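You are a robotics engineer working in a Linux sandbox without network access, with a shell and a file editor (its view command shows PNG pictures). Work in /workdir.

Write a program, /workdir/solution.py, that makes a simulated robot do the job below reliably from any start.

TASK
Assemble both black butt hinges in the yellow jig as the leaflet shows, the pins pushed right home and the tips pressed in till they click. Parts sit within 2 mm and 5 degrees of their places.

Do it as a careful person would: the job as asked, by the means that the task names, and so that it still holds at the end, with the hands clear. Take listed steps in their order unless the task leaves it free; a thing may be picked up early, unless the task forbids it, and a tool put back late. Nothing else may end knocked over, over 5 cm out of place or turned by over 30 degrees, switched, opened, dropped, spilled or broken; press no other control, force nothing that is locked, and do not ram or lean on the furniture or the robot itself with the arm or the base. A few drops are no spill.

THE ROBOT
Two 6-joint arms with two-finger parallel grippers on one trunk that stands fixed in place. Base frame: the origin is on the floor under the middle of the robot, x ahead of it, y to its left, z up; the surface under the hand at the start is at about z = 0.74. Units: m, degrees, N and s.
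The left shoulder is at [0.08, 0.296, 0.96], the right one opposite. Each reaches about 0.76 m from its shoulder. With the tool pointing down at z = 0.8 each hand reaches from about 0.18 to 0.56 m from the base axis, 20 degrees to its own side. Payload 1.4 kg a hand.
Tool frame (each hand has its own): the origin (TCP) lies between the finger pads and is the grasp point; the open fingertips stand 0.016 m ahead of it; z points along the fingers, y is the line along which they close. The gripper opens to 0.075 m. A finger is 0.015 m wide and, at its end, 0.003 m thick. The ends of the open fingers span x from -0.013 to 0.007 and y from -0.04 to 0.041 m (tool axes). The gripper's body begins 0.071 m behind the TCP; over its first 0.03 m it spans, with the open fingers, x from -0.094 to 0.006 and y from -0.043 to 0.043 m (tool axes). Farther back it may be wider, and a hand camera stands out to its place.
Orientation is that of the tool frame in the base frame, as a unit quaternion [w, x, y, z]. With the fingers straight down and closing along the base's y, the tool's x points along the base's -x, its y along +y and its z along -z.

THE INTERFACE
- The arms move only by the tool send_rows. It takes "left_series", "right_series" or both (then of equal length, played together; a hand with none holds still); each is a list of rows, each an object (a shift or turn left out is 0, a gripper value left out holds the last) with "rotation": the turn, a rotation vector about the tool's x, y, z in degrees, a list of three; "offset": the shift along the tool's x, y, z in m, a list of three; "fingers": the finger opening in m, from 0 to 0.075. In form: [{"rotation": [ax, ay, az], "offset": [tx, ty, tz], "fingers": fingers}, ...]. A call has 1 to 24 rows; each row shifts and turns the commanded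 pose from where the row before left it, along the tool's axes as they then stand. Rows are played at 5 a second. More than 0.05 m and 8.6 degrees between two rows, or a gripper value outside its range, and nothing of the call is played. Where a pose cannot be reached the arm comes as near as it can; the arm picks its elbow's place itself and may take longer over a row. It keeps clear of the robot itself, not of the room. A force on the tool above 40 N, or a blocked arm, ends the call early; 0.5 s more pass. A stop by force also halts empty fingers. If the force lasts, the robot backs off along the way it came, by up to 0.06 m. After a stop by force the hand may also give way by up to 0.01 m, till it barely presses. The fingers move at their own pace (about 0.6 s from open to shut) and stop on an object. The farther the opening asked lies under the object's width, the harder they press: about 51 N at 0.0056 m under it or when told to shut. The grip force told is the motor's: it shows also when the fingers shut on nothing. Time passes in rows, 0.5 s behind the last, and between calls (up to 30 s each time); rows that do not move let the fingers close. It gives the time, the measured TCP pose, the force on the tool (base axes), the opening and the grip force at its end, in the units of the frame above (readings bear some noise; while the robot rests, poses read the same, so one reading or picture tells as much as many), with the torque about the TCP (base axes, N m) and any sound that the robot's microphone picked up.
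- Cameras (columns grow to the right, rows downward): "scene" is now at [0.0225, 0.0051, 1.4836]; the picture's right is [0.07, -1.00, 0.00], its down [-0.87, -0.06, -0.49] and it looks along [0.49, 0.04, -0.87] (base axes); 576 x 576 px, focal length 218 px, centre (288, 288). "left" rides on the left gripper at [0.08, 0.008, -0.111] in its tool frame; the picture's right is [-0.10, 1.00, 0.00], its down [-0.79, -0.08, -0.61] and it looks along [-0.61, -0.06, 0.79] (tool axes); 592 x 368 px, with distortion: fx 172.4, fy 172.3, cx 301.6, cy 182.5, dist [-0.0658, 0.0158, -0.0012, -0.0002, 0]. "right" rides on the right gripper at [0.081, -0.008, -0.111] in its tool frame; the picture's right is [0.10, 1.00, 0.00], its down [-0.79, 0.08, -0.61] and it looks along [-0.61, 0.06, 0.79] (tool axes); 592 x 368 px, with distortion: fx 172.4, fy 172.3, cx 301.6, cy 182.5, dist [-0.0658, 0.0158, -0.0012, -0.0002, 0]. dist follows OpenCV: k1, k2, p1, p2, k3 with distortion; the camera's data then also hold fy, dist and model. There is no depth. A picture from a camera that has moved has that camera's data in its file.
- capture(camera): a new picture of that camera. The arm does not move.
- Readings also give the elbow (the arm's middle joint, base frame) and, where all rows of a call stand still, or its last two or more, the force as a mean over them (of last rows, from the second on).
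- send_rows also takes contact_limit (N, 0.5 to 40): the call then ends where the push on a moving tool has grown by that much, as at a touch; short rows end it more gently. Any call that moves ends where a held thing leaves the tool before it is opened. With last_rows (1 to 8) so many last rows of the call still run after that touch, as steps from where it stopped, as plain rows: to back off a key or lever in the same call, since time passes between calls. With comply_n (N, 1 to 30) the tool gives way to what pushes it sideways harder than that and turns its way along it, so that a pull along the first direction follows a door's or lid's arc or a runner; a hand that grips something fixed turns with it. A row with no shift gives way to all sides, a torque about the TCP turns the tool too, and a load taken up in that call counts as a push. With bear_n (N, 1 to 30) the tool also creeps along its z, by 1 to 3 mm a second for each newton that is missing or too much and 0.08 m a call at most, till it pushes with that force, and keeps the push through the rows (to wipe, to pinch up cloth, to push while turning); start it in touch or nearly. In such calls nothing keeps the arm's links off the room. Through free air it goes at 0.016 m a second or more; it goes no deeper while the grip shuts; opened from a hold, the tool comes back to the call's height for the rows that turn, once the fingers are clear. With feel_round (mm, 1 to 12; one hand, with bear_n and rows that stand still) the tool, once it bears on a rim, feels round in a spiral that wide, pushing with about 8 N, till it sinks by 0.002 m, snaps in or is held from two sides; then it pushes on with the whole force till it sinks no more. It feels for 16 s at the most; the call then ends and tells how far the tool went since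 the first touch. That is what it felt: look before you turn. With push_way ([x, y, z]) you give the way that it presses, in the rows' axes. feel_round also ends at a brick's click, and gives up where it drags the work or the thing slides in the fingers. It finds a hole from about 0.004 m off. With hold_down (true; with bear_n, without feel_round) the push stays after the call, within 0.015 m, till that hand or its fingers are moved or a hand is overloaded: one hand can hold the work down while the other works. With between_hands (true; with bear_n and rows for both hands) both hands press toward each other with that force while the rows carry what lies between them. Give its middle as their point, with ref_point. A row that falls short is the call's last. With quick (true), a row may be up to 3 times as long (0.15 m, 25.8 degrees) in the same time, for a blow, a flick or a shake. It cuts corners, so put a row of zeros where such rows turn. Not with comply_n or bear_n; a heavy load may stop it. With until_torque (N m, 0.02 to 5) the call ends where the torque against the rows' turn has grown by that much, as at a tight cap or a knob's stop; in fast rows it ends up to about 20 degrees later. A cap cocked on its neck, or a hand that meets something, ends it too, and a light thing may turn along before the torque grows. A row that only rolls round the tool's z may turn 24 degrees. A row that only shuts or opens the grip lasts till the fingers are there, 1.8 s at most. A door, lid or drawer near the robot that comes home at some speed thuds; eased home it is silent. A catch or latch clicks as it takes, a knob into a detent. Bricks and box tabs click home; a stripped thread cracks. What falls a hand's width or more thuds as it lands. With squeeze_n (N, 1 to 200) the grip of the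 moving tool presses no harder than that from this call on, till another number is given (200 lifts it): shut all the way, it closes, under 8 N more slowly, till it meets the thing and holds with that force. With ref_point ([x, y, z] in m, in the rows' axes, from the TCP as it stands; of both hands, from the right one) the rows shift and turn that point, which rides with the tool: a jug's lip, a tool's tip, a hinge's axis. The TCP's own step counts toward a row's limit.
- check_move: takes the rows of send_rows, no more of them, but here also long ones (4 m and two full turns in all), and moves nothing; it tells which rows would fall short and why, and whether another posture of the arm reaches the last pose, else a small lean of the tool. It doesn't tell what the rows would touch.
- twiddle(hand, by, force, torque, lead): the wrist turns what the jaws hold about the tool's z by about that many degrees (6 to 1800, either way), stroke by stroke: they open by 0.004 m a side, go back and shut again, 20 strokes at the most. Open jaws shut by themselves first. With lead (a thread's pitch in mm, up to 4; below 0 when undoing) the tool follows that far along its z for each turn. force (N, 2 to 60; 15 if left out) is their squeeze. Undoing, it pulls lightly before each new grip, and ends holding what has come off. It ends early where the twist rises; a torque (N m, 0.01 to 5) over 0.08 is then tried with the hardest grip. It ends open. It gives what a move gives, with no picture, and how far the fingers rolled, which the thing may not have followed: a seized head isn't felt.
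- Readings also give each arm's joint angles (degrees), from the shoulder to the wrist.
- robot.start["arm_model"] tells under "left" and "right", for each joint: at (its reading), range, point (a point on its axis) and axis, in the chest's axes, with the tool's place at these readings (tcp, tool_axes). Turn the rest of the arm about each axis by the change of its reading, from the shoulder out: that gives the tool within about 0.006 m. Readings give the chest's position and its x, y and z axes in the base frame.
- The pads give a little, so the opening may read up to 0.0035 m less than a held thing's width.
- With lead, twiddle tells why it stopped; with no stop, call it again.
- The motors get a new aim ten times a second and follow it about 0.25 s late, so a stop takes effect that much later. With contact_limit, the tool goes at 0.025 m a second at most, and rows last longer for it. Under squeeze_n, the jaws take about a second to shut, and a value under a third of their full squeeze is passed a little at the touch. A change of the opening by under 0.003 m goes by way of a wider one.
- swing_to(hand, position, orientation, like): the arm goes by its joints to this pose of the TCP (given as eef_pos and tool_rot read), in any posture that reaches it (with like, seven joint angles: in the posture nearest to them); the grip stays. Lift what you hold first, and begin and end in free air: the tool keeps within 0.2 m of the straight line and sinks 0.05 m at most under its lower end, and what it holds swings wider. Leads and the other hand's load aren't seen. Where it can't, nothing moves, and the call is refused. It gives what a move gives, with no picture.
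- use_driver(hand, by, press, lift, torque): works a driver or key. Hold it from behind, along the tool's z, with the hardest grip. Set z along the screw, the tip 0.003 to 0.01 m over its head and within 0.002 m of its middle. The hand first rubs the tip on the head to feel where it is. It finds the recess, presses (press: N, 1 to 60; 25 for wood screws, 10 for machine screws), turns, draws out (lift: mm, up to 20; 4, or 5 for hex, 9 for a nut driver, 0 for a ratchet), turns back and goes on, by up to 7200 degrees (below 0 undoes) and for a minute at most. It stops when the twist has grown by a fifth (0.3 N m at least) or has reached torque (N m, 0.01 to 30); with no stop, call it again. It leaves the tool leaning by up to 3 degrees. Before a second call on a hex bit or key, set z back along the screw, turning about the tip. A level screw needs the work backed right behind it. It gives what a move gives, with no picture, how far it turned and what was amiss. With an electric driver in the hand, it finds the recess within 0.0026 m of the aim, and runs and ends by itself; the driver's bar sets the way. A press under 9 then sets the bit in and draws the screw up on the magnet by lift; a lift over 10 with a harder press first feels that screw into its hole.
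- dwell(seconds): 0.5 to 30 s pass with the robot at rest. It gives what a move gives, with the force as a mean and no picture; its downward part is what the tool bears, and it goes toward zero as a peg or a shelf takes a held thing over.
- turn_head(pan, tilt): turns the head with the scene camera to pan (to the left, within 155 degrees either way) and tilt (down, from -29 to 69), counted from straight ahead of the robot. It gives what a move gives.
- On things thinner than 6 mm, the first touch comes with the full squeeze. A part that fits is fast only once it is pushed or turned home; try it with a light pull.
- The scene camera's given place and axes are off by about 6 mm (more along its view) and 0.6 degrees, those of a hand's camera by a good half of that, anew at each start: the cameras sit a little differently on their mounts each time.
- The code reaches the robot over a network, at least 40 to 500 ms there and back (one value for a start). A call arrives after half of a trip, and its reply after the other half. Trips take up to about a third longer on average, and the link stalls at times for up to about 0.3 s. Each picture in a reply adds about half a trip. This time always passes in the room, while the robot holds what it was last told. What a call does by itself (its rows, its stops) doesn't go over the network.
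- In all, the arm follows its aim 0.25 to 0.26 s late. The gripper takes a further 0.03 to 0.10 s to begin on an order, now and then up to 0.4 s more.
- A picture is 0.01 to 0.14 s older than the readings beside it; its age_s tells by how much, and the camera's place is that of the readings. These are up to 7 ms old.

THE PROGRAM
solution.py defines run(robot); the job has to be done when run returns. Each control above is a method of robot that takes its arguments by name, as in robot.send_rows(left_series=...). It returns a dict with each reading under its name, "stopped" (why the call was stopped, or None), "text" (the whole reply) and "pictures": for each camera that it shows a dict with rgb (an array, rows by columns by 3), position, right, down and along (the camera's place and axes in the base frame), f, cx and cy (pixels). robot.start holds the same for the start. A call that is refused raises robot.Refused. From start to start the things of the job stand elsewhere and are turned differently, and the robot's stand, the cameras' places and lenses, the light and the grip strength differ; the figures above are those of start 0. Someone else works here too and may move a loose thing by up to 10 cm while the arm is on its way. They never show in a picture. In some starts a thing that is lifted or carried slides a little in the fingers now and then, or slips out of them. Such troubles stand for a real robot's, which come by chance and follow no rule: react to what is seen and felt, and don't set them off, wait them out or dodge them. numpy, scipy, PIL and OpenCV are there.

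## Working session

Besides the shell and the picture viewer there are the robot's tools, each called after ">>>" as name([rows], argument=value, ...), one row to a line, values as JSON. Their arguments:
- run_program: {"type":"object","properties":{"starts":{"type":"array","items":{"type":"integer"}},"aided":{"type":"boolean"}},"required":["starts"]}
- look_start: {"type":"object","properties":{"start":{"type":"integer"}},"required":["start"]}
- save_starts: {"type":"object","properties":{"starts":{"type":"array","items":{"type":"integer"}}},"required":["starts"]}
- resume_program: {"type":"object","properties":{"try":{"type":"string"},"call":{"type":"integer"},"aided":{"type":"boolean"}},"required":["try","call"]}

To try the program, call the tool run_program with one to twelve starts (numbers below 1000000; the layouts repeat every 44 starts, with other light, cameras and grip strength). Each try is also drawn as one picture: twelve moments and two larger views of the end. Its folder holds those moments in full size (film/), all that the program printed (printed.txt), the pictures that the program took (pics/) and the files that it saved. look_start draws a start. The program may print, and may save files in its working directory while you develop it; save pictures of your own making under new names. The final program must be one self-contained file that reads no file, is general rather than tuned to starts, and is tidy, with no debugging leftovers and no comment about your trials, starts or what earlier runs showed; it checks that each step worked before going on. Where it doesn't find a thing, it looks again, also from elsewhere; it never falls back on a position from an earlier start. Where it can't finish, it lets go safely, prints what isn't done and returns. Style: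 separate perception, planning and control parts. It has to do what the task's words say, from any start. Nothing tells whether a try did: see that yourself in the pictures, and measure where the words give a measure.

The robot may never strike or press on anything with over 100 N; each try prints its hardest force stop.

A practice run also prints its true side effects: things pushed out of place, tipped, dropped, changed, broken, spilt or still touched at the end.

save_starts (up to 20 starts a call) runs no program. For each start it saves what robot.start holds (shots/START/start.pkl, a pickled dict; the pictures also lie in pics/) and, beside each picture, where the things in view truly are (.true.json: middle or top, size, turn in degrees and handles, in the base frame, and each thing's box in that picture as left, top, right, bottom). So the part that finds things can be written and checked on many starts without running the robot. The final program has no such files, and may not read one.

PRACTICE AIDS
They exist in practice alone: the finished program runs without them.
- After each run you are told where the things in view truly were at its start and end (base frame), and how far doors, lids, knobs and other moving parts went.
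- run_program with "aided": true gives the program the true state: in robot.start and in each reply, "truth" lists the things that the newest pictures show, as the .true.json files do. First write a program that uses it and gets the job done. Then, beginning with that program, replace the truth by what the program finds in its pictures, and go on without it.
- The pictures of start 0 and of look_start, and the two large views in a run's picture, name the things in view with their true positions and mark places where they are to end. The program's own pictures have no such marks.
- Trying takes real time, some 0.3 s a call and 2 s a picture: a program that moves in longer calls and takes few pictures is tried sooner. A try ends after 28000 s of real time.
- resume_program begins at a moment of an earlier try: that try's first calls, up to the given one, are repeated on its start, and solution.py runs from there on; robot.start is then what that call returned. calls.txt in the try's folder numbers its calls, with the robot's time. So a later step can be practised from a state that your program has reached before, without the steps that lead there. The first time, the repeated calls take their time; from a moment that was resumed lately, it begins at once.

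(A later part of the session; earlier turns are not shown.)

```bash
cd /workdir && cat src/d_fit.py
```

```text
# ======================================================================================
# Perception: fitting the camera's pose and the parts' poses to a picture
# ======================================================================================

class Unknown:
    """A body whose pose a fit may change, by a twist about a pivot with a known spread."""

    def __init__(self, body, root, pivot=None, held=False):
        self.body, self.root, self.held = body, root, held
        self.mean = body.pose
        self.pivot = body.pose[:3, 3] if pivot is None else pivot
        self.steps = np.zeros(6)

    def motion(self):
        twist = self.root @ self.steps
        return shifted(turned_about(pose(), self.pivot, twist[3:]), twist[:3])


def lying(body, shift=1.5, turn=1.5):
    """A thing at rest that may have moved by about so many mm and degrees; a tilted one may also sink or rock."""
    if body.pose[2, 2] > np.cos(1 * DEG):
        return Unknown(body, spread(np.array([shift, shift, 0.05]), np.array([0.03, 0.03, turn])))
    return Unknown(body, spread(np.array([shift, shift, 0.6 * shift]),
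                                np.array([turn, turn if body.name in LEAVES else 0.01, turn]), body.pose[:3, :3]),
                   body.centre())


def in_hand(part, tool, doubt):
    """A held part may have slid and swivelled between the pads.

    A pin or tip seldom slides, and the camera, which looks along it, could not tell a slide along its axis.
    """
    across, along = tool[:3, 1], part.pose[:3, 1]
    axes = np.column_stack([across, along, np.cross(across, along)])
    pivot = part.pose[:3, 3] + along * ((apply(tool, (0, 0, 12 * MM)) - part.pose[:3, 3]) @ along)
    shifts = (0.3, 1.2 * doubt, 1.2 * doubt) if part.name in LEAVES else (0.3, 0.1, 3 if doubt > 2 else 0.2)
    turns = {PIN: (0.3, 0.01, 0.5), TIP: (1.0, 0.01, 0.5)}.get(part.name, (2.0 * doubt, 2.0 * doubt, 0.5))
    return Unknown(part, spread(np.array(shifts), np.array(turns), axes), pivot, held=True)


class View:
    """One picture, with the hand (or head) that took it."""

    def __init__(self, picture, carrier, mount, scene, unknowns):
        self.picture, self.carrier, self.mount = picture, carrier, mount
        self.scene = scene + [carrier.body]
        self.unknowns, self.outlines = unknowns, {}
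        self.covariance = carrier.root @ carrier.root.T
        self.update()

    def update(self):
        carried = self.carrier.motion()
        self.carrier.body.pose = carried @ self.carrier.mean
        self.picture.pose = self.carrier.body.pose @ self.mount
        for unknown in self.unknowns:
            unknown.body.pose = (carried if unknown.held else pose()) @ unknown.motion() @ unknown.mean

    def slopes(self, outline, unknown):
        """Pixels that the outline moves across itself for each step of an unknown."""
        pivot = apply(unknown.body.pose @ inverse(unknown.mean), unknown.pivot)
        slopes = outline.gradient(self.picture, pivot) @ unknown.root
        return -slopes if unknown is self.carrier else slopes

    def search(self, unknown, bodies):
        """Tries many poses of an unknown, so that the fit begins at the right edges."""
        outlines = [Outline(self.picture, body, self.scene, 4.0) for body in bodies]
        outlines = [outline for outline in outlines if len(outline.points)]
        if not outlines:
            return
        slopes = np.concatenate([self.slopes(outline, unknown) for outline in outlines])
        blur = np.percentile(np.linalg.norm(slopes, axis=1), 80)
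        if blur < 0.8:
            return
        reach = int(min(4 * blur + 2, 45))
        response = np.concatenate([np.clip(outline.response(self.picture, reach)[1], 0, 0.5) * outline.weight[:, None]
                                   for outline in outlines]).astype(np.float32)
        random = np.random.default_rng(len(slopes))
        mean, scatter = np.zeros(6), 1.5 * np.eye(6)
        for width in np.geomspace(np.clip(0.6 * blur, 1.2, 6), 1.2, 5):
            smooth = np.pad(cv2.GaussianBlur(response, (0, 0), sigmaX=width, sigmaY=0.01), ((0, 0), (1, 1)))
            trials = random.multivariate_normal(mean, scatter, 1500)
            cells = np.clip((2 * (trials @ slopes.T + reach) + 1.5).astype(int), 0, smooth.shape[1] - 1)
            scores = (smooth[np.arange(len(slopes)), cells].sum(axis=1)
                      - 0.1 * np.sum((trials + unknown.steps) ** 2, axis=1))
            best = trials[np.argsort(-scores)[:50]]
            mean, scatter = best.mean(axis=0), 1.5 * np.cov(best.T)
        unknown.steps = unknown.steps + best[0]
        self.update()

    def refine(self, bodies, reaches):
        """Least squares on the edges of the bodies, for the camera and all unknowns together."""
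        unknowns = [self.carrier] + self.unknowns
        for reach in reaches:
            self.outlines = {body: Outline(self.picture, body, self.scene) for body in bodies}
            for outline in self.outlines.values():
                outline.match(self.picture, reach)
            for _ in range(3):
                normal = np.eye(6 * len(unknowns))
                pull = -np.concatenate([unknown.steps for unknown in unknowns])
                for body, outline in self.outlines.items():
                    own = [unknown for unknown in unknowns if unknown.body is body]
                    moving = own if own and own[0].held else own + [self.carrier]
                    rows = np.hstack([self.slopes(outline, unknown) if unknown in moving
                                      else np.zeros((len(outline.points), 6)) for unknown in unknowns])
                    misses = outline.misses(self.picture)
                    weights = outline.weight * outline.clear / ((0.3 * reach) ** 2 + misses ** 2)
                    normal += rows.T @ (rows * weights[:, None])
                    pull += rows.T @ (weights * misses)
                for unknown, step in zip(unknowns, np.linalg.solve(normal, pull).reshape(-1, 6)):
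                    unknown.steps = unknown.steps + step
                self.update()
            self.covariance = self.carrier.root @ np.linalg.inv(normal)[:6, :6] @ self.carrier.root.T

    def register(self, bodies):
        """Finds the camera's pose from bodies whose poses are known; tells how well the picture agrees."""
        self.search(self.carrier, bodies)
        self.refine(bodies, (4, 3, 2))
        sizes = [self.size(body) for body in bodies]
        return np.average([self.support(body) for body in bodies], weights=sizes) if sum(sizes) > 20 else 1

    def fit(self, anchors=()):
        """Finds the unknowns, and refines the camera's pose on the anchors."""
        for unknown in self.unknowns:
            self.search(unknown, [unknown.body])
        self.refine([*anchors, *(unknown.body for unknown in self.unknowns)], (3, 2, 2))
        return self

    def with_part(self, body, shift, turn):
        """The view, its camera taken as known, with one more body fitted into it."""
        steady = Unknown(self.carrier.body, np.zeros((6, 6)))
        return View(self.picture, steady, self.mount, self.scene[:-1] + [body], [lying(body, shift, turn)]).fit()

    def support(self, body):
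        return self.outlines[body].confirmed(self.picture)[0]

    def size(self, body):
        """How much of the body's outline the picture should show."""
        return self.outlines[body].weight.sum()


def colours_along(picture, points, across):
    """The colours of a narrow strip around each point."""
    return sample(picture.rgb, picture.project(points[:, None] + np.linspace(-2, 2, 9)[:, None] * MM * across))


def with_point_seen(view, pin):
    """A held pin's pose, swivelled about its head till its point lies where the brass ends in the picture."""
    picture, hand = view.picture, view.carrier.body
    head, across = apply(pin.pose, -HEAD_LENGTH / 2 * Y), hand.pose[:3, 1] * np.sign(hand.pose[:3, 1] @ pin.pose[:3, 0])
    poses = [turned_about(pin.pose, head, angle * across) for angle in np.arange(-8, 12.1, 0.25) * DEG]
    rims = np.array([apply(place, PIN_LENGTH * Y) + 1.5 * MM * place[:3, 2] for place in poses])
    brass = colours_along(picture, rims, across).mean(axis=1) @ (1, 0, -0.72)
    end = np.argmin(gaussian_filter1d(brass, 3, order=1, mode="nearest"))
    hidden = cast(picture.pose[:3, 3], unit(rims - picture.pose[:3, 3]), [Body("hand", hand.shape[4:], hand.pose)])[1] == HIDDEN
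    return pin.pose if hidden[:end + 3].any() else poses[end]


def shank_shows(picture, pin, start):
    """Whether a held pin's shank is to be seen from so far behind its shoulder on; poses are in the tool frame."""
    points = apply(pin, np.linspace(start, PIN_LENGTH - 3 * MM, 20)[:, None] * Y)
    return np.median(appearance(colours_along(picture, points, Y))[..., 1].mean(axis=1)) > 0.09


def hole_offsets(picture, leaf):
    """How far from their places the jig's yellow shows through a leaf's screw holes; infinite where it does not."""
    steps = np.arange(-4.5, 4.6, 0.25) * MM
    patch = np.stack(np.broadcast_arrays(steps[:, None], steps, 0), -1)
    offsets = []
    for hole in SCREW_HOLES[leaf.name]:
        yellow = sample(picture.rgb, picture.project(apply(leaf.pose, hole + patch))) @ YELLOWNESS
        yellow = cv2.GaussianBlur(yellow - np.median(yellow), (0, 0), 2)
        peak = yellow.max()
        offsets.append(patch[yellow > 0.5 * peak].mean(axis=0) if peak > 3 + 3 * np.median(np.abs(yellow))
                       else np.full(3, np.inf))
    return np.array(offsets)


def head_gap(picture, seat, outward):
    """How far from its seat a head begins: there the hinge's top turns from black to brass."""
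    toward = unit(np.cross(np.cross(outward, picture.pose[:3, 3] - seat), outward))
    ring = np.array([rot(angle * outward) @ toward for angle in np.linspace(-40, 40, 11) * DEG]) * KNUCKLE_RADIUS
    along = np.arange(-30, 25, 0.25) * MM
    colours = sample(picture.rgb, picture.project(seat + along[:, None, None] * outward + ring)).mean(axis=1)
    warm = np.convolve(appearance(colours)[:, 1] > 0.3, np.ones(20), "valid")[10:] == 20
    if not warm.any():
        raise Trouble("the hinge's end is not to be seen")
    around = slice(np.argmax(warm), np.argmax(warm) + 21)
    yellow = np.maximum.accumulate(colours[around] @ YELLOWNESS)
    return np.interp((yellow[0] + yellow[-1]) / 2, yellow, along[around])


def calibrate(mount, shots):
    """Where a camera truly sits on its hand, from the fingers' outline in (picture, gap) pairs."""
    shares = np.concatenate([k + (np.arange(count) + 0.5) / count for k, count in enumerate((16, 3, 2, 8, 12))])

    def outline(gap, ahead=0.0):
        one = np.stack([np.interp(shares + ahead, np.arange(6), column) for column in FINGER_OUTLINE.T], 1)
        return np.r_[one + gap / 2 * Y, (one + gap / 2 * Y) * [1, -1, 1]]

    shifts = np.array(list(itertools.product(np.arange(-12, 12.1, 1.2), repeat=3))) * MM
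    scores = -0.05 * np.sum((shifts / (4 * MM)) ** 2, axis=1)
    for picture, gap in shots:
        picture.pose = mount
        light = np.log(picture.rgb + 10)
        edges = np.linalg.norm(np.dstack([cv2.Sobel(light, -1, *way) / 8 for way in ((1, 0), (0, 1))]), axis=2)
        edges = cv2.GaussianBlur(np.minimum(edges, 0.1), (0, 0), 0.8)
        scores = scores + sample(edges, picture.project(outline(gap) - shifts[:, None])).sum(axis=1)

    root = spread(3.5, 0.35)
    steps = np.linalg.solve(root, np.r_[shifts[np.argmax(scores)], 0, 0, 0])
    confirmed = []
    for reach in (3, 2, 2, 1.5, 1.5):
        normal, pull, confirmed = np.eye(6), -steps, []
        for picture, gap in shots:
            picture.pose = twisted(mount, root @ steps)
            points = outline(gap)
            pixels = picture.project(points)
            across = unit(picture.project(outline(gap, 0.01)) - pixels)[:, ::-1] * [1, -1]
            offsets = np.arange(-reach - 0.75, reach + 0.8, 0.25)
            light = np.log(np.maximum(profiles(picture.rgb, pixels, across, offsets), 0) + 10)
            contrast, offsets = np.linalg.norm(light[:, 6:] - light[:, :-6], axis=2), offsets[3:-3]
            best = np.argmax(np.minimum(contrast, 0.3 + 0.05 * contrast) * np.exp(-0.5 * (offsets / reach) ** 2), axis=1)
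            misses = offsets[best] + edge_offsets(picture.rgb, pixels + across * offsets[best, None], across)
            clear = np.clip((contrast[np.arange(len(best)), best] - 0.08) / 0.2, 0, 1)
            rows = -edge_slopes(picture, points, across, picture.pose[:3, 3]) @ root
            weights = clear / ((0.25 * reach) ** 2 + misses ** 2)
            normal += rows.T @ (rows * weights[:, None])
            pull = pull + rows.T @ (weights * misses)
            confirmed.append(clear * (np.abs(misses) < 0.6))
        steps = steps + np.linalg.solve(normal, pull)
    if np.max(confirmed, axis=0).mean() < 0.6:
        raise Trouble("a hand camera does not show its fingers clearly")
    return twisted(mount, root @ steps)


# ======================================================================================
# Perception: searching a picture for a kind of thing
# ======================================================================================

SEARCH_SPAN = 0.17      # loose parts are looked for this far around a spot


def ramp(value, low, high):
    return np.clip((value - low) / (high - low), 0, 1)


def evidence(picture, paint, bare=False):
    """For each pixel, how much it looks like the paint; on the bare table a little warmth is enough for brass."""
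    light, warmth = picture.look[..., 0], picture.look[..., 1]
    if paint == WOOD:
        return ramp(warmth, 0.05, 0.15) * ramp(warmth, 0.6, 0.5)
    if paint == BLACK:
        around = cv2.morphologyEx(cv2.medianBlur(light, 5), cv2.MORPH_CLOSE, np.ones((91, 91), np.uint8))
        return ramp(around - light, 0.03, 0.1) * ramp(warmth, 0.2, 0.08)
    gleam = ramp(light - cv2.blur(light, (25, 25)), 0.05, 0.1) * ramp(warmth, 0.1, 0.2) if paint == BRASS else 0
    return np.maximum(ramp(warmth + 0.22 * bare, 0.42, 0.55), gleam)


def top_view(shape, turn, cell, size):
    image = np.zeros((size, size), np.uint8)
    for solid in shape:
        corners = (solid.corners @ rot(turn * Z).T)[:, :2] / cell + size // 2
        cv2.fillConvexPoly(image, cv2.convexHull(np.round(16 * corners[:, ::-1]).astype(np.int32)), 255, cv2.LINE_AA, 4)
    return image.astype(np.float32) / 255


def likely_places(picture, field, shape, level, middle, span, turns, cell, count, rounds=1):
    """Poses at which the shape, seen from above, covers the most evidence and has the least around it.

    Each round gives up to count poses, and leaves the next one only the evidence that its best does not explain.
    """
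    steps = np.arange(-span, span, cell)
    grid = np.stack(np.broadcast_arrays(middle[0] + steps[:, None], middle[1] + steps, level), -1)
    pixels = picture.project(grid)
    flat = sample(field.astype(np.float32), pixels) * picture.shows(pixels, 0)
    extent = np.abs(np.concatenate([solid.corners for solid in shape])[:, :2]).max(axis=0)
    size = 2 * int(np.linalg.norm(extent) / cell) + 11
    kernels, places = [], []
    for turn in turns:
        inside = top_view(shape, turn, cell, size)
        ring = cv2.dilate(inside, np.ones((7, 7), np.uint8)) - inside
        kernels.append(inside / inside.sum() - 0.7 * ring / ring.sum())
    for _ in range(rounds):
        scores = [cv2.filter2D(flat, -1, kernel, borderType=cv2.BORDER_CONSTANT) for kernel in kernels]
        scores, best_turn = np.max(scores, axis=0), np.argmax(scores, axis=0)
        for rank in range(count):
            at = np.unravel_index(np.argmax(scores), scores.shape)
            if scores[at] < 0.15:
                break
            places.append(pose(grid[at], rot(turns[best_turn[at]] * Z)))
            scores[np.linalg.norm(grid - grid[at], axis=-1) < 6 * cell] = 0
            if rank == 0:
                flat[Body("guess", shape, places[-1]).distances(grid.reshape(-1, 3)).reshape(flat.shape) < 3 * cell] = 0
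    return places


def find_fixtures(picture):
    """The jig and the three holders, from a picture of the head camera."""
    fixtures = {}
    head = Unknown(Body("head", [], picture.pose), np.zeros((6, 6)))
    rows, columns = np.indices(picture.rgb.shape[:2])
    ground = picture.on_level(np.c_[columns.ravel(), rows.ravel()], TABLE_Z + 7 * MM)
    free = np.ones(rows.shape, bool)
    for name, paint in ((JIG, YELLOW), (TRAY, WOOD), (PIN_RACK, WOOD), (TIP_RACK, WOOD)):
        found = []
        for place in likely_places(picture, evidence(picture, paint) * free, SHAPES[name][:1], TABLE_Z + 10 * MM,
                                   (0.4, 0.0), 0.7, np.arange(-30, 31, 5) * DEG, 4 * MM, 5):
            body = body_of(name, shifted(place, -10 * MM * Z))
            view = View(picture, head, pose(), [*fixtures.values(), body], [lying(body, 6, 3)]).fit()
            apart = all(other.distances(body.corners()).min() > 10 * MM for other in fixtures.values())
            if apart and view.support(body) > 0.33:
                found.append((view.support(body) * view.size(body), body))
        if not found:
            raise Trouble(f"the {name} is not to be seen")
        body = fixtures[name] = max(found, key=lambda pair: pair[0])[1]
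        for known in (body, Body("leaflet", LEAFLET_SPACE, fixtures[JIG].pose)):
            free &= (known.distances(ground) > 25 * MM).reshape(free.shape)
    return fixtures


def resting_choices(picture, guess, scene):
    """The ways in which a part can rest so that the picture shows it where the guess lies."""
    seen, choices = picture.project(guess.centre()), []
    for level in TABLE_Z + np.array([22, 5, 13, 30, 38]) * MM:
        body = rested(guess.name, shifted(guess.pose, picture.on_level(seen, level)[0] - guess.centre()), scene)
        if abs(body.centre()[2] - level) < 6 * MM:
            body.pose = shifted(body.pose, picture.on_level(seen, body.centre()[2])[0] - body.centre())
            if all(np.abs(body.corners() - other.corners()).max() > 3 * MM for other in choices):
                choices.append(body)
    return choices


def within_span(part, spot, margin=0.0):
    return np.abs(part.centre() - spot).max() < SEARCH_SPAN + margin


class PartSearch:
    """Looks for loose parts of one paint in a view whose camera is registered."""

    def __init__(self, view, paint, leaflet):
        self.view, self.picture, self.scene = view, view.picture, view.scene[:-1]
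        rows, columns = np.mgrid[1:self.picture.size[1]:3, 1:self.picture.size[0]:3]
        rays = self.picture.rays(np.c_[columns.ravel(), rows.ravel()])
        paints = cast(self.picture.pose[:3, 3], rays, view.scene + [leaflet])[1]
        paints = cv2.resize(paints.reshape(rows.shape).astype(np.uint8), tuple(self.picture.size),
                            interpolation=cv2.INTER_NEAREST)
        alike = np.isin(paints, (HIDDEN, BLACK) if paint == BLACK else (HIDDEN, YELLOW, BRASS))
        self.open = ~binary_dilation(alike, np.ones((3, 3)))
        bare = ~binary_dilation(paints != TABLE, np.ones((9, 9)))
        self.field = evidence(self.picture, paint, bare) * self.open

    def silhouette(self, body, pieces=None):
        mask = np.zeros(self.field.shape, np.uint8)
        for solid in body.shape[:pieces]:
            pixels = self.picture.project(apply(body.pose, solid.corners))
            cv2.fillConvexPoly(mask, cv2.convexHull(np.round(16 * pixels).astype(np.int32)), 1, cv2.LINE_8, 4)
        return mask > 0

    def merit(self, body, shift, turn):
        """Fits a part into the view; tells how much its edges and its area speak for it, or against it."""
        trial = self.view.with_part(body, shift, turn * (3 if body.name == TIP else 1))
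        area, head = self.silhouette(body) & self.open, self.silhouette(body, 1)
        if body.name == PIN and self.field[head].sum() <= 0.3 * head.sum():
            return -1       # without its head, a pin could lie either way round
        edges = trial.outlines[body].confirmed(self.picture) @ (0.7, 0.3)
        return (trial.size(body) * (edges + self.field[area].sum() / max(area.sum(), 1) - 1.05)
                - 0.5 * np.sum(trial.unknowns[0].steps ** 2))

    def candidates(self, names, middle, expected):
        """The (merit, part) pairs that may explain the picture; the expected parts are favoured."""
        trials = [(body.at(body.pose), slack) for body in expected for slack in (0.4, 2)]
        found = [(1.5 * self.merit(body, slack, 0.75 * slack), body) for body, slack in trials]
        for name in names:
            for place in likely_places(self.picture, self.field, SHAPES[name], TABLE_Z + 16 * MM, middle,
                                       SEARCH_SPAN + 70 * MM, np.arange(0, 360, 6) * DEG, 2 * MM, 3, rounds=4):
                for body in resting_choices(self.picture, body_of(name, place), self.scene):
                    found.append((self.merit(body, 3.5, 4), body))
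                    body = rested(name, body.pose, self.scene)
                    found.append((self.merit(body, 1.5, 2), body))
        return [(merit, body) for merit, body in found if merit > 0]

    def best(self, candidates):
        """The best of the candidates, without those that would cover the same pixels."""
        parts, taken = [], np.zeros(self.field.shape, bool)
        for merit, body in sorted(candidates, key=lambda pair: -pair[0]):
            area = self.silhouette(body)
            if merit > (12 if body.name in LEAVES else 1) and taken[area].mean() < 0.25:
                parts.append(body)
                taken |= area
        return parts
```

```bash
cd /workdir && cat src/e_plan.py src/f_control.py
```

```text
# ======================================================================================
# Planning: the arm's kinematics and its errors
# ======================================================================================

FOLDED_ELBOW = 146 * DEG     # bent much more, the arm meets the robot's trunk


class Kinematics:
    """The six moving joints of one arm, from the robot's own arm model."""

    def __init__(self, start, side):
        model = start["arm_model"][side]
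        self.moving = [i for i, (low, high) in enumerate(model["range"]) if high > low]
        chest = pose(start["chest position"], np.array(start["chest axes"]).T)
        self.home = np.radians(model["at"])[self.moving]
        self.limits = np.radians(model["range"])[self.moving]
        self.points = apply(chest, np.array(model["point"])[self.moving])
        self.axes = unit(np.array(model["axis"])[self.moving]) @ chest[:3, :3].T
        self.tool = chest @ pose(model["tcp"], Rotation.from_matrix(np.array(model["tool_axes"]).T).as_matrix())
        self.wrist = apply(inverse(self.tool), self.points[3])      # in the tool frame
        self.wrist_error = np.zeros(3)                              # how far it truly lies from where it is read

    def forward(self, angles):
        """The tool's pose, and its twist for each joint's turn."""
        turn, shift = np.eye(3), np.zeros(3)
        axes, points = np.empty((6, 3)), np.empty((6, 3))
        for i in range(6):
            axes[i], points[i] = turn @ self.axes[i], turn @ self.points[i] + shift
            turn = turn @ rot(self.axes[i] * (angles[i] - self.home[i]))
            shift = points[i] - turn @ self.points[i]
        tool = pose(shift, turn) @ self.tool
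        return tool, np.vstack([np.cross(axes, tool[:3, 3] - points).T, axes.T])

    def solve(self, goal, angles):
        """Joint angles for a pose, sought from the given ones; None where it is out of reach."""
        scale = np.array([1, 1, 1, 0.2, 0.2, 0.2])
        for _ in range(25):
            tool, jacobian = self.forward(angles)
            miss = np.r_[goal[:3, 3] - tool[:3, 3], cv2.Rodrigues(goal[:3, :3] @ tool[:3, :3].T)[0].ravel()] * scale
            if np.linalg.norm(miss) < 3e-5:
                return angles
            jacobian = jacobian * scale[:, None]
            step = np.linalg.solve(jacobian.T @ jacobian + 2e-5 * np.eye(6), jacobian.T @ miss)
            angles = np.clip(angles + step * min(1, 0.4 / np.abs(step).max()), *self.limits.T)
        return None

    def strain(self, goal):
        """Zero for a true pose in easy reach, one or more near a joint's end, infinite out of reach."""
        angles = self.solve(shifted(goal, -self.wrist_error), np.radians([0, 35, 80, 45, 90, 0]))
        if angles is None:
            return np.inf
        room = np.minimum(angles - self.limits[:, 0], self.limits[:, 1] - angles)
        room[2] = angles[2] - self.limits[2, 0]
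        lacking = np.r_[np.radians([16, 16, 65, 16, 16, 14]) - room, angles[2] - FOLDED_ELBOW]
        return float(np.sum(np.maximum(lacking / np.radians([8, 8, 14, 8, 8, 6, 4]), 0) ** 2))


class ArmError:
    """Learns from the pictures how the true tool pose differs from the reading (a Gaussian process).

    The difference is a sum of joint offsets, the joints' play, an error common to the whole
    table, and a rest that changes slowly with the posture.
    """

    OFFSETS = np.radians([1.2, 1.2, 1.2, 2.0, 2.0, 3.0])
    PLAY = np.radians([0.2, 0.1, 0.1, 0.15, 0.25, 0.3])
    COMMON = spread(np.array([7, 7, 2]), np.array([0.3, 0.3, 1.0])) ** 2
    REST = spread(3, 0.7) ** 2

    def __init__(self, kinematics):
        self.kinematics, self.states, self.errors, self.noises = kinematics, [], [], []
        self.precision = np.zeros((0, 0))

    def state(self, angles, travel):
        return angles, travel, self.kinematics.forward(angles)[1]

    def kernel(self, a, b):
        joints = self.OFFSETS ** 2 + self.PLAY ** 2 * np.exp(-np.abs(a[1] - b[1]) / (0.5 * DEG))
        near = np.exp(-0.5 * np.sum((a[0] - b[0]) ** 2) / (25 * DEG) ** 2)
        return (a[2] * joints) @ b[2].T + self.COMMON + near * self.REST

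    def learn(self, angles, travel, error, covariance):
        self.states.append(self.state(angles, travel))
        self.errors.append(error)
        self.noises.append(covariance + spread(0.1, 0.05) ** 2)
        self.precision = np.linalg.inv(np.block([[self.kernel(a, b) + (noise if a is b else 0) for b in self.states]
                                                 for a, noise in zip(self.states, self.noises)]))

    def predict(self, angles, travel):
        """The expected error and its covariance."""
        here = self.state(angles, travel)
        if not self.states:
            return np.zeros(6), self.kernel(here, here)
        cross = np.hstack([self.kernel(here, state) for state in self.states])
        gain = cross @ self.precision
        return gain @ np.concatenate(self.errors), self.kernel(here, here) - gain @ cross.T


# ======================================================================================
# Planning: grips and viewpoints
# ======================================================================================

DOWN = np.diag([-1.0, 1.0, -1.0])
CAMERA = np.array([80, 0, -111]) * MM       # about where a hand's camera sits, in the tool frame
LEANS = np.arange(0, 51, 5) * DEG
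SLANTS = np.arange(0, 41, 5) * DEG


def astride(side, lean, slant):
    """The tool's axes for fingers that close across a hinge's axis, with the camera outward.

    The fingers lean away from the robot, about that axis, and slant toward the robot's middle;
    both lengthen the reach.
    """
    return rot(-lean * Y) @ rot(-side * slant * X) @ rot(-side * np.pi / 2 * Z) @ DOWN


def grip_on(side, along, depth, lean, slant):
    """The tool's pose in a part's axes: the pads meet the axis at y = along and reach depth beyond it."""
    axes = astride(side, 0, slant)
    pad = (FINGER_OUTLINE * [1, 0, 1] @ axes.T)[:, 1:]
    lowest = np.argmin(pad[:, 1])
    level = pad[lowest, 1] + depth
    ends = [np.interp(level, edge[:, 1], edge[:, 0]) for edge in (pad[lowest::-1], pad[lowest:])]
    return pose(axes=rot(-lean * Y)) @ pose((0, along - np.mean(ends), -level), axes)


def handles(name, side):
    """Where a part can be held, best first: the place along its axis, and the greatest depth."""
    if name in LEAVES:
        return [(side * k * KNUCKLE_PITCH, 5.5 * MM) for k in ((0, 2, -2) if name == LEAF3 else (1, -1))]
    return np.array([(-8, 9), (-7.5, 4.5)] if name == PIN else [(11.5, 9), (9.5, 4.5)]) * MM


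def grip_for(name, side, handle, lean, slant):
    """Leaves are held by a knuckle, as deep as the plate allows; pins and tips by the head."""
    along, depth = handle
    if name in LEAVES:
        rise = np.sin(lean) * (1 if name == LEAF3 else -1)
        room = KNUCKLE_RADIUS - PLATE_THICKNESS + min(KNUCKLE_RADIUS * rise, (KNUCKLE_RADIUS + 2.8 * MM) * rise)
        depth = min(room / np.cos(lean), depth)
    return grip_on(side, along, depth, lean, slant)


STRADDLE = 22 * MM          # the fingers' opening on the way to and from a part
HAND_POINTS = np.concatenate([zoom(solid.corners.reshape(2, 2, 2, 3), (5, 3, 1, 1), order=1).reshape(-1, 3) for solid in
                              hand_shape(STRADDLE) + [box((55, 105), (-25, 25), (-135, -90), HIDDEN)]])


def has_room(tool, obstacles):
    points = apply(tool, HAND_POINTS)
    return points[:, 2].min() > TABLE_Z and all(body.distances(points).min() > -0.7 * MM for body in obstacles)


def tipped(seat, angle):
    """A two-knuckle leaf's pose with its outer edge on the seat and its knuckles raised."""
    edge = apply(seat, SHAPES[LEAF2][0].corners.min(axis=0))
    return shifted(turned_about(seat, edge, -angle * seat[:3, 1]), PLATE_THICKNESS * np.sin(angle) * seat[:3, 0])


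def transfer_cost(name, slant, first, second):
    """How awkward it is to take a part with one lean and to bring it with another."""
    turn, cost = second - first, (first ** 2 + second ** 2) / (60 * DEG) ** 2
    if name == LEAF3:
        return np.inf if turn else cost + (slant / (45 * DEG)) ** 2 + ((first - 12 * DEG) / (28 * DEG)) ** 4
    if name == LEAF2:
        return np.inf if turn < 0 else (cost + (slant / (35 * DEG)) ** 2 + (max(first, 0) / (9 * DEG)) ** 4
                                        + (turn / (16 * DEG)) ** 2)
    return cost + ((slant - 28 * DEG) / (20 * DEG)) ** 2


def plan_transfer(kinematics, sides, part, seat, obstacles):
    """The grip for taking a part, and the part's pose for bringing it to a seat; None where there is none.

    A pin or tip may be turned about its axis on the way, and a two-knuckle leaf may arrive
    tipped, where the seat needs a greater lean than the grip can have.
    """
    leans = np.arange(-16, 50, 4) * DEG
    for side in sides:
        for handle in handles(part.name, side):
            plans = []
            for slant in SLANTS:
                grips = [grip_for(part.name, side, handle, lean, slant) for lean in leans]
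                taking = [kinematics.strain(part.pose @ grip) for grip in grips]
                bringing = [kinematics.strain(seat @ grip) for grip in grips]
                for first, second in itertools.product(range(len(leans)), repeat=2):
                    cost = taking[first] + bringing[second] + transfer_cost(part.name, slant, leans[first], leans[second])
                    if cost < 12:
                        plans.append((cost, grips[first], leans[second] - leans[first]))
            for _, grip, turn in sorted(plans, key=lambda plan: plan[0]):
                arrival = tipped(seat, turn) if part.name == LEAF2 else seat @ pose(axes=rot(-turn * Y))
                if has_room(part.pose @ grip, obstacles) and has_room(arrival @ grip, obstacles):
                    return grip, arrival
    return None


def easiest(kinematics, choices):
    """Of (cost, pose) pairs, the pose with the least cost and strain together."""
    cost, tool = min(((cost + kinematics.strain(tool), tool) for cost, tool in choices), key=lambda pair: pair[0],
                     default=(np.inf, None))
    if cost > 12:
        raise Trouble("a place is out of the arm's reach")
    return tool


def viewpoint(kinematics, side, point, distance, wide=False):
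    """A tool pose from which the hand's camera looks down on a point, as steeply as the reach allows.

    The camera stands beside the hand, and sees the hinges end on; for a wide view it may also
    stand on the robot's side of the hand, and then sees far to the left and right.
    """
    bearing = rot(np.arctan2(*(point - kinematics.points[0])[1::-1]) * Z)
    stances = [(1.8 * wide + (aside / (60 * DEG)) ** 2, astride(side, lean, 0), -side * np.tan(aside))
               for lean in np.arange(0, 66, 5) * DEG for aside in np.array([0, 15, 30, 42]) * DEG if aside <= lean]
    stances += [(0, rot(-lean * Y) @ DOWN, 0) for lean in LEANS if wide]
    choices = []
    for cost, axes, aside in stances:
        ray = bearing @ axes @ unit((-0.2, aside, 1))
        choices.append((cost + (np.arccos(-ray[2]) / (30 * DEG)) ** 2,
                        pose(point - distance * ray, bearing @ axes) @ pose(-CAMERA)))
    return easiest(kinematics, choices)


def plan_push(kinematics, side, seat):
    """The tool's pose with the fingers' slanted edges against a head that is home, and where they touch."""
    def against(lean, slant):
        upper, lower = FINGER_OUTLINE[:2] * [1, 0, 1] @ astride(side, 0, slant).T
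        touch = lower + (upper - lower) * 5 * MM / (upper - lower)[2]
        return seat @ pose(axes=rot(-lean * Y)) @ pose(side * HEAD_LENGTH * Y - touch, astride(side, 0, slant))

    tool = easiest(kinematics, (((lean / (45 * DEG)) ** 2 + ((slant - 32 * DEG) / (15 * DEG)) ** 2, against(lean, slant))
                                for lean, slant in itertools.product(LEANS, SLANTS[3:])))
    return tool, apply(inverse(tool) @ seat, side * HEAD_LENGTH * Y)


# ======================================================================================
# Control: one arm
# ======================================================================================

OPEN = 0.075
JOINT_STIFFNESS = np.array([80, 80, 80, 10, 10, 10])      # N m per radian


class Arm:
    """Moves are given in true poses; the arm turns them into commands for its soft joints."""

    def __init__(self, robot, name):
        self.robot, self.name, self.side = robot, name, 1 if name == "left" else -1
        self.kinematics = Kinematics(robot.start, name)
        self.error = ArmError(self.kinematics)
        self.angles, self.travel = self.kinematics.home, np.zeros(6)
        self.note(robot.start)
        self.command = self.reading
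        self.lead = np.zeros(6)     # how far the command lies from the reading in free air
        self.mount = None           # the camera's pose in the tool frame
        self.held = None            # the part in the fingers
        self.hold = None            # its pose in the tool frame
        self.clicks = 0             # how many snaps were heard during this arm's moves

    def note(self, reply):
        w, x, y, z = reply[f"{self.name}_tool_rot"]
        self.reading = pose(reply[f"{self.name}_eef_pos"], Rotation.from_quat([x, y, z, w]).as_matrix())
        angles = np.radians(reply[f"{self.name}_joint angles"])[self.kinematics.moving]
        self.travel = self.travel + np.abs(angles - self.angles)
        self.angles, self.reply = angles, reply
        self.gap = reply[f"{self.name}_finger_gap"]
        self.force = np.array(reply[f"{self.name}_force"])

    @property
    def tool(self):
        """The best guess of the true tool pose."""
        return twisted(self.reading, self.error.predict(self.angles, self.travel)[0])

    def learn(self, tool, covariance):
        """Takes in where a picture shows the tool to be."""
        self.error.learn(self.angles, self.travel, twist_between(self.reading, tool), covariance)
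        self.kinematics.wrist_error = apply(tool - self.reading, self.kinematics.wrist)

    def reading_at(self, goal):
        """What the arm would read at a true pose."""
        reading, angles = twisted(goal, twist_between(self.tool, self.reading)), self.angles
        for _ in range(2):
            angles = self.kinematics.solve(reading, angles)
            if angles is None:
                raise Trouble(f"a pose is out of the {self.name} arm's reach")
            travel = self.travel + np.abs(angles - self.angles)
            reading = twisted(goal, -self.error.predict(angles, travel)[0])
        return reading

    def call(self, control, **arguments):
        try:
            self.note(getattr(self.robot, control)(**arguments))
        except self.robot.Refused as refusal:
            self.command = twisted(self.reading, self.lead)
            raise Trouble(f"the {self.name} arm refused a move: {refusal}") from refusal
        self.clicks += any(sound in str(self.reply.get("heard")) for sound in ("snap", "click"))
        if stop := self.reply["stopped"] or ("out of reach" in self.reply["text"] and "fell short of a pose"):
            self.command = self.reading
            raise (Blocked if "blocked" in stop else Trouble)(f"the {self.name} arm {stop}")

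    def capture(self):
        return Picture(self.robot.capture(camera=self.name)["pictures"][self.name])

    def swing(self, goal):
        x, y, z, w = Rotation.from_matrix(goal[:3, :3]).as_quat()
        self.call("swing_to", hand=self.name, position=goal[:3, 3].tolist(), orientation=[float(v) for v in (w, x, y, z)])
        self.command = goal

    def play(self, commands, step=25 * MM, fingers=None):
        """Leads the command along straight lines, by at most step a row; a long way ends slowly."""
        rows = []
        for command in commands:
            twist = twist_between(self.command, command)
            count = int(max(np.linalg.norm(twist[:3]) / step, np.linalg.norm(twist[3:]) / (7 * DEG))) + 1
            ease = [0.55, 0.3, 0.15] if step > 10 * MM and count > 1 else [1]
            for share in [1] * (count - 1) + ease:
                following = twisted(self.command, twist * share / count)
                change, self.command = inverse(self.command) @ following, following
                rows.append({"offset": change[:3, 3].tolist(), "rotation": (rot_vector(change[:3, :3]) / DEG).tolist()})
        if fingers is not None:
            rows[0]["fingers"] = float(fingers)
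        for first in range(0, len(rows), 24):
            self.call("send_rows", **{f"{self.name}_series": rows[first:first + 24]})

    def move(self, *goals, **options):
        """Goes through true poses."""
        self.play([twisted(self.reading_at(goal), self.lead) for goal in goals], **options)

    def settle(self, goal, within=1.0, tries=5, point=(0, 0, 0)):
        """Corrects the command till a point of the tool rests within so many mm of its true goal."""
        for _ in range(tries):
            lead = twist_between(self.reading, self.command)
            if np.linalg.norm((lead - self.lead)[:3]) > 32 * MM:
                self.play([twisted(self.reading, self.lead)], step=5 * MM)
                raise Trouble(f"something is in the {self.name} hand's way")
            tool = self.tool
            miss = twist_between(tool, goal)
            if (np.all(np.abs(apply(goal, point) - apply(tool, point)) < np.multiply(within, MM))
                    and np.abs(miss[3:]).max() < max(np.min(within), 0.8) * DEG):
                self.lead = (self.lead + lead) / 2
                return True
            self.play([twisted(self.command, 0.7 * miss)], step=5 * MM)
        return False

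    def reach(self, goal, within=1.0, tries=5, point=(0, 0, 0), **options):
        self.move(goal, **options)
        return self.settle(goal, within, tries, point)

    def fingers(self, gap):
        self.play([self.command], fingers=gap)

    def short(self, goal, way):
        """How far the tool still has to go along a way."""
        return (goal[:3, 3] - self.tool[:3, 3]) @ way

    def feed(self, goal, way, till, slack, steer):
        """Follows a line to till short of its goal; False where the tool falls behind by the slack."""
        lag = 0.0
        while (short := self.short(goal, way)) > till:
            stride = min(slack / 3, 3 * MM + short / 15, short - till + 1.5 * MM)
            aside = twist_between(self.tool, shifted(goal, -short * way))
            self.play([twisted(self.command, steer * aside + np.r_[stride * way, 0, 0, 0])], step=3 * MM)
            lag += stride - (short - self.short(goal, way))
            if lag > slack:
                return False
        return True

    def loaded(self, force, point):
        """The command at which the joints exert that much more force at a point of the tool."""
        tool, jacobian = self.kinematics.forward(self.angles)
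        torques = jacobian.T @ np.r_[force, np.cross(tool[:3, :3] @ point, force)]
        angles = self.kinematics.solve(self.command, self.angles)
        if angles is None:
            raise Trouble(f"the {self.name} arm cannot push any harder there")
        before, after = (self.kinematics.forward(angles + share * torques / JOINT_STIFFNESS)[0] for share in (0, 1))
        return twisted(self.command, twist_between(before, after))

    def press(self, goal, way, point, force, rock=0.0):
        """Raises the push step by step till a force or a click, and takes it back; False where nothing held against it."""
        commands, met, clicks = [self.command], True, self.clicks
        try:
            while met and 3 * len(commands) <= force and self.clicks == clicks:
                commands.append(self.loaded(3 * way, point))
                self.play(commands[-1:], step=5 * MM)
                met = self.short(goal, way) > -(9 + 1.5 * len(commands)) * MM
            if met and rock and self.clicks == clicks:
                across = np.cross(way, Z)
                self.play([shifted(commands[-1], rock * side) for side in (-Z, Z, 2 * across, -2 * across, 0 * Z)],
                          step=3 * MM)
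            self.play(commands[-2::-1], step=8 * MM)
        except Blocked:
            self.play(commands[:1], step=3 * MM)
        return met

    def sway(self, goal, way, across):
        """Slides what bears on an edge a little to either side; True once it has sunk past the edge."""
        start, short = self.command, self.short(goal, way)
        for side in np.array([1, -1]) * np.copysign(1, self.short(goal, across)):
            for _ in range(14):
                if self.short(goal, side * across) < -5 * MM or self.short(goal, way) < short - 1.5 * MM:
                    break
                self.play([self.loaded(0.8 * side * across + 0.1 * way, np.zeros(3))], step=2 * MM)
        self.play([start], step=4 * MM)
        return self.short(goal, way) < short - 1.5 * MM
```

```bash
cd /workdir && sed -n 1,290p src/g_job.py
```

```text
# ======================================================================================
# The job: what lies where
# ======================================================================================

ORDER = (LEAF3, LEAF2, PIN, TIP)
ATTEMPTS = 7
CLEAR_Z = TABLE_Z + 52 * MM         # nothing on the table but the leaflet stands this high
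PUSHES = {PIN: 9, TIP: 15}          # N that bring a head home


class Hinge:
    """A nest of the jig, the parts that were put in, and the names of those found to sit well."""

    def __init__(self, label, place):
        self.label, self.place, self.parts, self.checked = label, place, {}, set()

    def seat(self, name):
        """Where a part belongs; all go by the three-knuckle leaf as it lies."""
        if name == LEAF3:
            return self.place
        along = {LEAF2: 0, PIN: -HINGE_HALF_LENGTH, TIP: HINGE_HALF_LENGTH}[name]
        return self.parts[LEAF3].pose @ pose(along * Y)

    def bodies(self):
        return [*self.parts.values(), *([body_of(SHADE, self.place)] if LEAF2 in self.parts else [])]


class Bench:
    """What is known of the table, kept up to date from the pictures."""

    def __init__(self, fixtures):
        self.fixtures, self.loose = fixtures, []
        self.lost = {}              # for a kind of part, where one of them went astray
        self.taken_from = None      # where the last part was picked up
        self.hinges = [Hinge(label, fixtures[JIG].pose @ pose(nest)) for label, nest in zip(("far", "near"), NESTS)]
        self.leaflet = Body("leaflet", LEAFLET_SPACE, fixtures[JIG].pose)

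    def scene(self):
        return [*self.fixtures.values(), *self.loose, *(body for hinge in self.hinges for body in hinge.bodies())]

    def obstacles(self, part):
        return [self.leaflet, *(body for body in self.scene() if body is not part)]

    def slots(self, name):
        return [self.fixtures[HOLDERS[name]].pose @ pose(np.array(slot) * MM) for slot in SLOTS[name]]

    def open_seats(self, name):
        """The poses in which a leaf may have come to lie in a nest."""
        seats = [hinge.place for hinge in self.hinges if name in LEAVES and name not in hinge.parts]
        return seats + [tipped(seat, 19 * DEG) for seat in seats if name == LEAF2]

    def in_slot(self, part):
        return any(np.abs(part.corners() - part.at(slot).corners()).max() < 6 * MM for slot in self.slots(part.name))

    def free_slot(self, part, near):
        """A slot with no other part in it; of two, the one near a point."""
        def crowding(slot):
            centre = part.at(slot).centre()
            room = min([np.linalg.norm(centre - other.centre()) for other in self.loose if other is not part] + [0.04])
            return 0.1 * np.linalg.norm(centre - near) - room

        return min(self.slots(part.name), key=crowding)

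    def give_up(self, hinge, name):
        """A part is not in its place after all, and has to be looked for."""
        self.lost[name] = hinge.parts.pop(name).centre()
        hinge.checked.discard(name)

    def look(self, arm, spot, unknowns=(), firm=False):
        """Takes a picture, and finds in it the tool's true pose, the held part's and those of the unknowns.

        The fixture nearest to the spot tells where the camera is; where that is very much in
        doubt, the others help. With firm, the hold is taken as known.
        """
        picture, tool = arm.capture(), arm.tool
        root = np.linalg.cholesky(arm.error.predict(arm.angles, arm.travel)[1] + spread(0.7, 0.4) ** 2)
        anchor = min(self.fixtures.values(), key=lambda body: body.distances(spot[None])[0])
        held = [arm.held] if arm.held else []
        scene = [body for body in self.scene() if np.linalg.norm(body.pose[:3, 3] - tool[:3, 3]) < 0.45] + held
        hand, views = Body("hand", hand_shape(arm.gap, 1.0), tool), []
        for doubt in (1, 2, 3.5):
            moving = [copy.copy(unknown) for unknown in unknowns]
            for part in held:
                part.pose = tool @ arm.hold
                moving.append(Unknown(part, np.zeros((6, 6)), held=True) if firm else in_hand(part, tool, doubt))
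            view = View(picture, Unknown(hand.at(tool), doubt * root), arm.mount, scene, moving)
            wide = doubt * np.linalg.norm(root[:3]) > 10 * MM
            agreement = view.register([body for body in self.fixtures.values() if body is anchor or wide and body in scene])
            view.fit([anchor])
            agreement = max(agreement, view.support(anchor))
            holding = view.support(arm.held) if held and not firm else 1
            if agreement > (0.35 if wide or doubt > 1 else 0.2):
                surprise = 0.05 * doubt + 0.01 * np.sum((doubt * view.carrier.steps) ** 2)
                views.append((min(view.size(anchor) / 100, 2) * agreement + holding - surprise, view))
            if agreement > 0.55 and holding > 0.65:
                break
        if not views:
            raise Trouble(f"the {anchor.name} is not where the {arm.name} camera should see it")
        view = max(views, key=lambda pair: pair[0])[1]
        view.update()
        tool = view.carrier.body.pose
        arm.learn(tool, view.covariance)
        if held and view.support(arm.held) > 0.4:
            arm.hold = inverse(tool) @ arm.held.pose
        return view

    def survey(self, arm, name, spot):
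        """Looks down on a spot, renews the list of the loose parts around it, and gives those of that kind.

        Where a part is out of its slot, a second picture from the side settles at which height it lies.
        """
        names = LEAVES if name in LEAVES else (name,)
        spot = np.array([min(spot[0], self.fixtures[JIG].pose[0, 3] + 60 * MM), spot[1], TABLE_Z + 22 * MM])
        above = viewpoint(arm.kinematics, arm.side, spot, 0.22, wide=True)
        travel(arm, above, fingers=OPEN)
        self.loose = [part for part in self.loose if part.name not in names or not within_span(part, spot)]
        expected = [body_of(kind, place) for kind in names for place in self.slots(kind) + self.open_seats(kind)]
        paint = SHAPES[name][0].paint
        search = PartSearch(self.look(arm, spot), paint, self.leaflet)
        candidates = search.candidates(names, spot, [part for part in expected if within_span(part, spot, 80 * MM)])
        found = [part for part in search.best(candidates) if within_span(part, spot)]
        if strays := [part for part in found if not self.in_slot(part)]:
            aside = 70 * MM * unit(strays[0].pose[:3, 0] * [1, 1, 0])
            places = [shifted(above, sign * aside) for sign in (-1, 1)]
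            travel(arm, easiest(arm.kinematics, [(0, place) for place in places if has_room(place, [self.leaflet])]))
            second = PartSearch(self.look(arm, spot), paint, self.leaflet)
            candidates = [(merit + 1.5 * second.merit(part, 0.6, 1), part) for merit, part in candidates]
            found = [part for part in search.best(candidates) if within_span(part, spot)]
        self.loose += found
        return [part for part in found if part.name == name]


def raised(arm, tool, gap=0.0):
    """The pose lifted, where needed, till the fingers, opened to at least that gap, and their load clear all on the table."""
    points = apply(tool, np.concatenate([solid.corners for solid in hand_shape(max(gap, arm.gap))[:4]]))
    if arm.held:
        points = np.r_[points, arm.held.at(tool @ arm.hold).corners()]
    return shifted(tool, max(CLEAR_Z - points[:, 2].min(), 0) * Z)


def travel(arm, goal, fingers=None):
    """Goes up, then across to over the goal."""
    above = raised(arm, arm.tool, fingers or 0)
    if above[2, 3] > arm.tool[2, 3] + 4 * MM:
        arm.reach(above, within=5, step=12 * MM)
    arm.reach(raised(arm, goal, fingers or 0), within=4, fingers=fingers)


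def backed(tool, distance):
    return tool @ pose(-distance * Z)


# ======================================================================================
# The job: finding, taking and putting down
# ======================================================================================

def sightings(bench, arm, name):
    """Yields loose parts of a kind, looking from one spot after another; one that went astray comes first."""
    holder, jig = (bench.fixtures[kind].pose[:3, 3] for kind in (HOLDERS[name], JIG))
    around = np.array([(0, 0, 0), (-0.03, 0.09, 0), (-0.03, -0.09, 0), (-0.12, 0, 0), (0.08, 0, 0)])
    left = sum(name not in hinge.parts for hinge in bench.hinges)
    spots = [(spot, False) for spot in (*(holder + around), (holder + jig) / 2, jig)]
    if name in bench.lost:
        spots = [(spot, True) for spot in bench.lost[name] + around] + spots
    for spot, strays_only in spots:
        try:
            parts = bench.survey(arm, name, spot)
        except Trouble as trouble:
            print(f"{name}: {trouble}")
            continue
        if strays_only and len(parts) < left:
            parts = [part for part in parts if not bench.in_slot(part)]
        yield from sorted(parts, key=lambda part: (bench.in_slot(part), np.linalg.norm(part.centre() - jig)))


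def fetch(bench, arm, name, seat):
    """Takes a part for a seat, and gives the grip and the pose in which the part is to arrive.

    A part that cannot be gripped as the seat needs is first laid in a slot of its holder.
    """
    for _ in range(3):
        for part in sightings(bench, arm, name):
            obstacles, slot = bench.obstacles(part), bench.free_slot(part, part.centre())
            if plan := plan_transfer(arm.kinematics, [arm.side], part, seat, obstacles):
                take(bench, arm, part, plan[0])
                return plan
            if plan := plan_transfer(arm.kinematics, [arm.side, -arm.side], part, slot, obstacles):
                take(bench, arm, part, plan[0])
                put_down(bench, arm, plan[1])
                break
            print(f"{name}: no grip reaches the one at {part.centre().round(3)}")
        else:
            break
    raise Trouble(f"no {name} can be taken")


def take(bench, arm, part, grip):
    """Grips a loose part and lifts it."""
    spot = bench.lost[part.name] = bench.taken_from = part.centre()
    travel(arm, backed(part.pose @ grip, 22 * MM), fingers=STRADDLE)
    for distance, slack, within in ((22, 3.0, 2.0), (4, 1.0, 1.3), (0, 1.0, (1.5, 1.2, 0.6))):
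        before = part.pose
        if bench.look(arm, spot, [lying(part, slack, slack)]).support(part) < 0.3:
            part.pose = before
            if distance:        # at the last look the fingers hide too much to be sure
                raise Trouble(f"the {part.name} is not where it was")
        arm.reach(backed(part.pose @ grip, distance * MM), within, tries=6, step=8 * MM)
    arm.fingers(0.0)
    if not 10 * MM < arm.gap < 15 * MM:
        raise Trouble(f"the fingers did not close on the {part.name}")
    hold = inverse(arm.tool) @ part.pose
    hold[1, 3] = 0
    hold[:3, :3] = rot(np.cross(hold[:3, 1], unit(hold[:3, 1] * [1, 0, 1]))) @ hold[:3, :3]
    bench.loose.remove(part)
    del bench.lost[part.name]
    arm.held, arm.hold = part, hold
    arm.reach(raised(arm, arm.tool), within=5, step=10 * MM)
    bench.look(arm, spot)


def let_go(arm):
    """Opens the fingers and draws them back along their own length."""
    arm.held = None
    arm.fingers(STRADDLE)
    arm.reach(backed(arm.tool, 22 * MM), within=4, step=8 * MM)


def put_down(bench, arm, place):
    """Lays the held part in a slot of its holder."""
    for height in (30 * MM, 10 * MM):
        travel(arm, shifted(place, height * Z) @ inverse(arm.hold))
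        bench.look(arm, place[:3, 3])
        arm.reach(shifted(place, 10 * MM * Z) @ inverse(arm.hold), step=8 * MM)
    arm.feed(place @ inverse(arm.hold), -Z, 0.5 * MM, 12 * MM, 0.4)
    arm.held.pose = place
    bench.loose.append(arm.held)
    let_go(arm)


def free_hand(bench, arm):
    """After a trouble: puts back what the hand still holds, or notes where it was lost."""
    try:
        if arm.held and arm.gap > 1.5 * MM:
            put_down(bench, arm, bench.free_slot(arm.held, bench.taken_from))
    except Trouble as trouble:
        print(f"putting back: {trouble}")
    try:
        if arm.held:
            bench.lost[arm.held.name] = arm.held.at(arm.tool @ arm.hold).centre()
            if arm.gap > 1.5 * MM:
                arm.feed(shifted(arm.tool, (TABLE_Z - arm.tool[2, 3]) * Z), -Z, 20 * MM, 15 * MM, 0.2)
        let_go(arm)
    except Trouble as trouble:
        print(f"letting go: {trouble}")
    arm.held = None


# ======================================================================================
# The job: putting the parts in
# ======================================================================================

LEAF_OFFSETS = [(0, 0, 0), (0, 1.2, 0), (0, -1.2, 0), (-1.2, 0, 0), (1.2, 0, 0)]
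BORE_OFFSETS = [(0, 0, 0), (0, 0, 0), (0, 0, -1.5), (0, 0, 1.5), (1.3, 0, 0), (-1.3, 0, 0)]


def sight(bench, arm, spot, low):
    """Finds how the held part now lies in the fingers, and the fingers before the jig.

    Low over the yellow jig the outline of a pin or tip is too faint to go by, while a pin's
    point stands out against the hinge.
    """
    part = arm.held
    view = bench.look(arm, spot, firm=low and part.name not in LEAVES)
    if view.support(part) < 0.35 and part.name in LEAVES:
        raise Trouble(f"the {part.name} has shifted in the fingers")
    if low and part.name == PIN:
        arm.hold = inverse(view.carrier.body.pose) @ with_point_seen(view, part)


def approaches(bench, arm, arrival, way, clear, offsets, point=(0, 0, 0)):
    """Lines the held part up, clear short of its arrival, once for each offset; yields the tool's goal."""
    def tool_for(aim, short):
        return shifted(aim, -short * way) @ inverse(arm.hold)

    spot = arrival[:3, 3]
    for offset in offsets:
        aim = shifted(arrival, np.array(offset) * MM)
        travel(arm, tool_for(aim, clear + 8 * MM))
```

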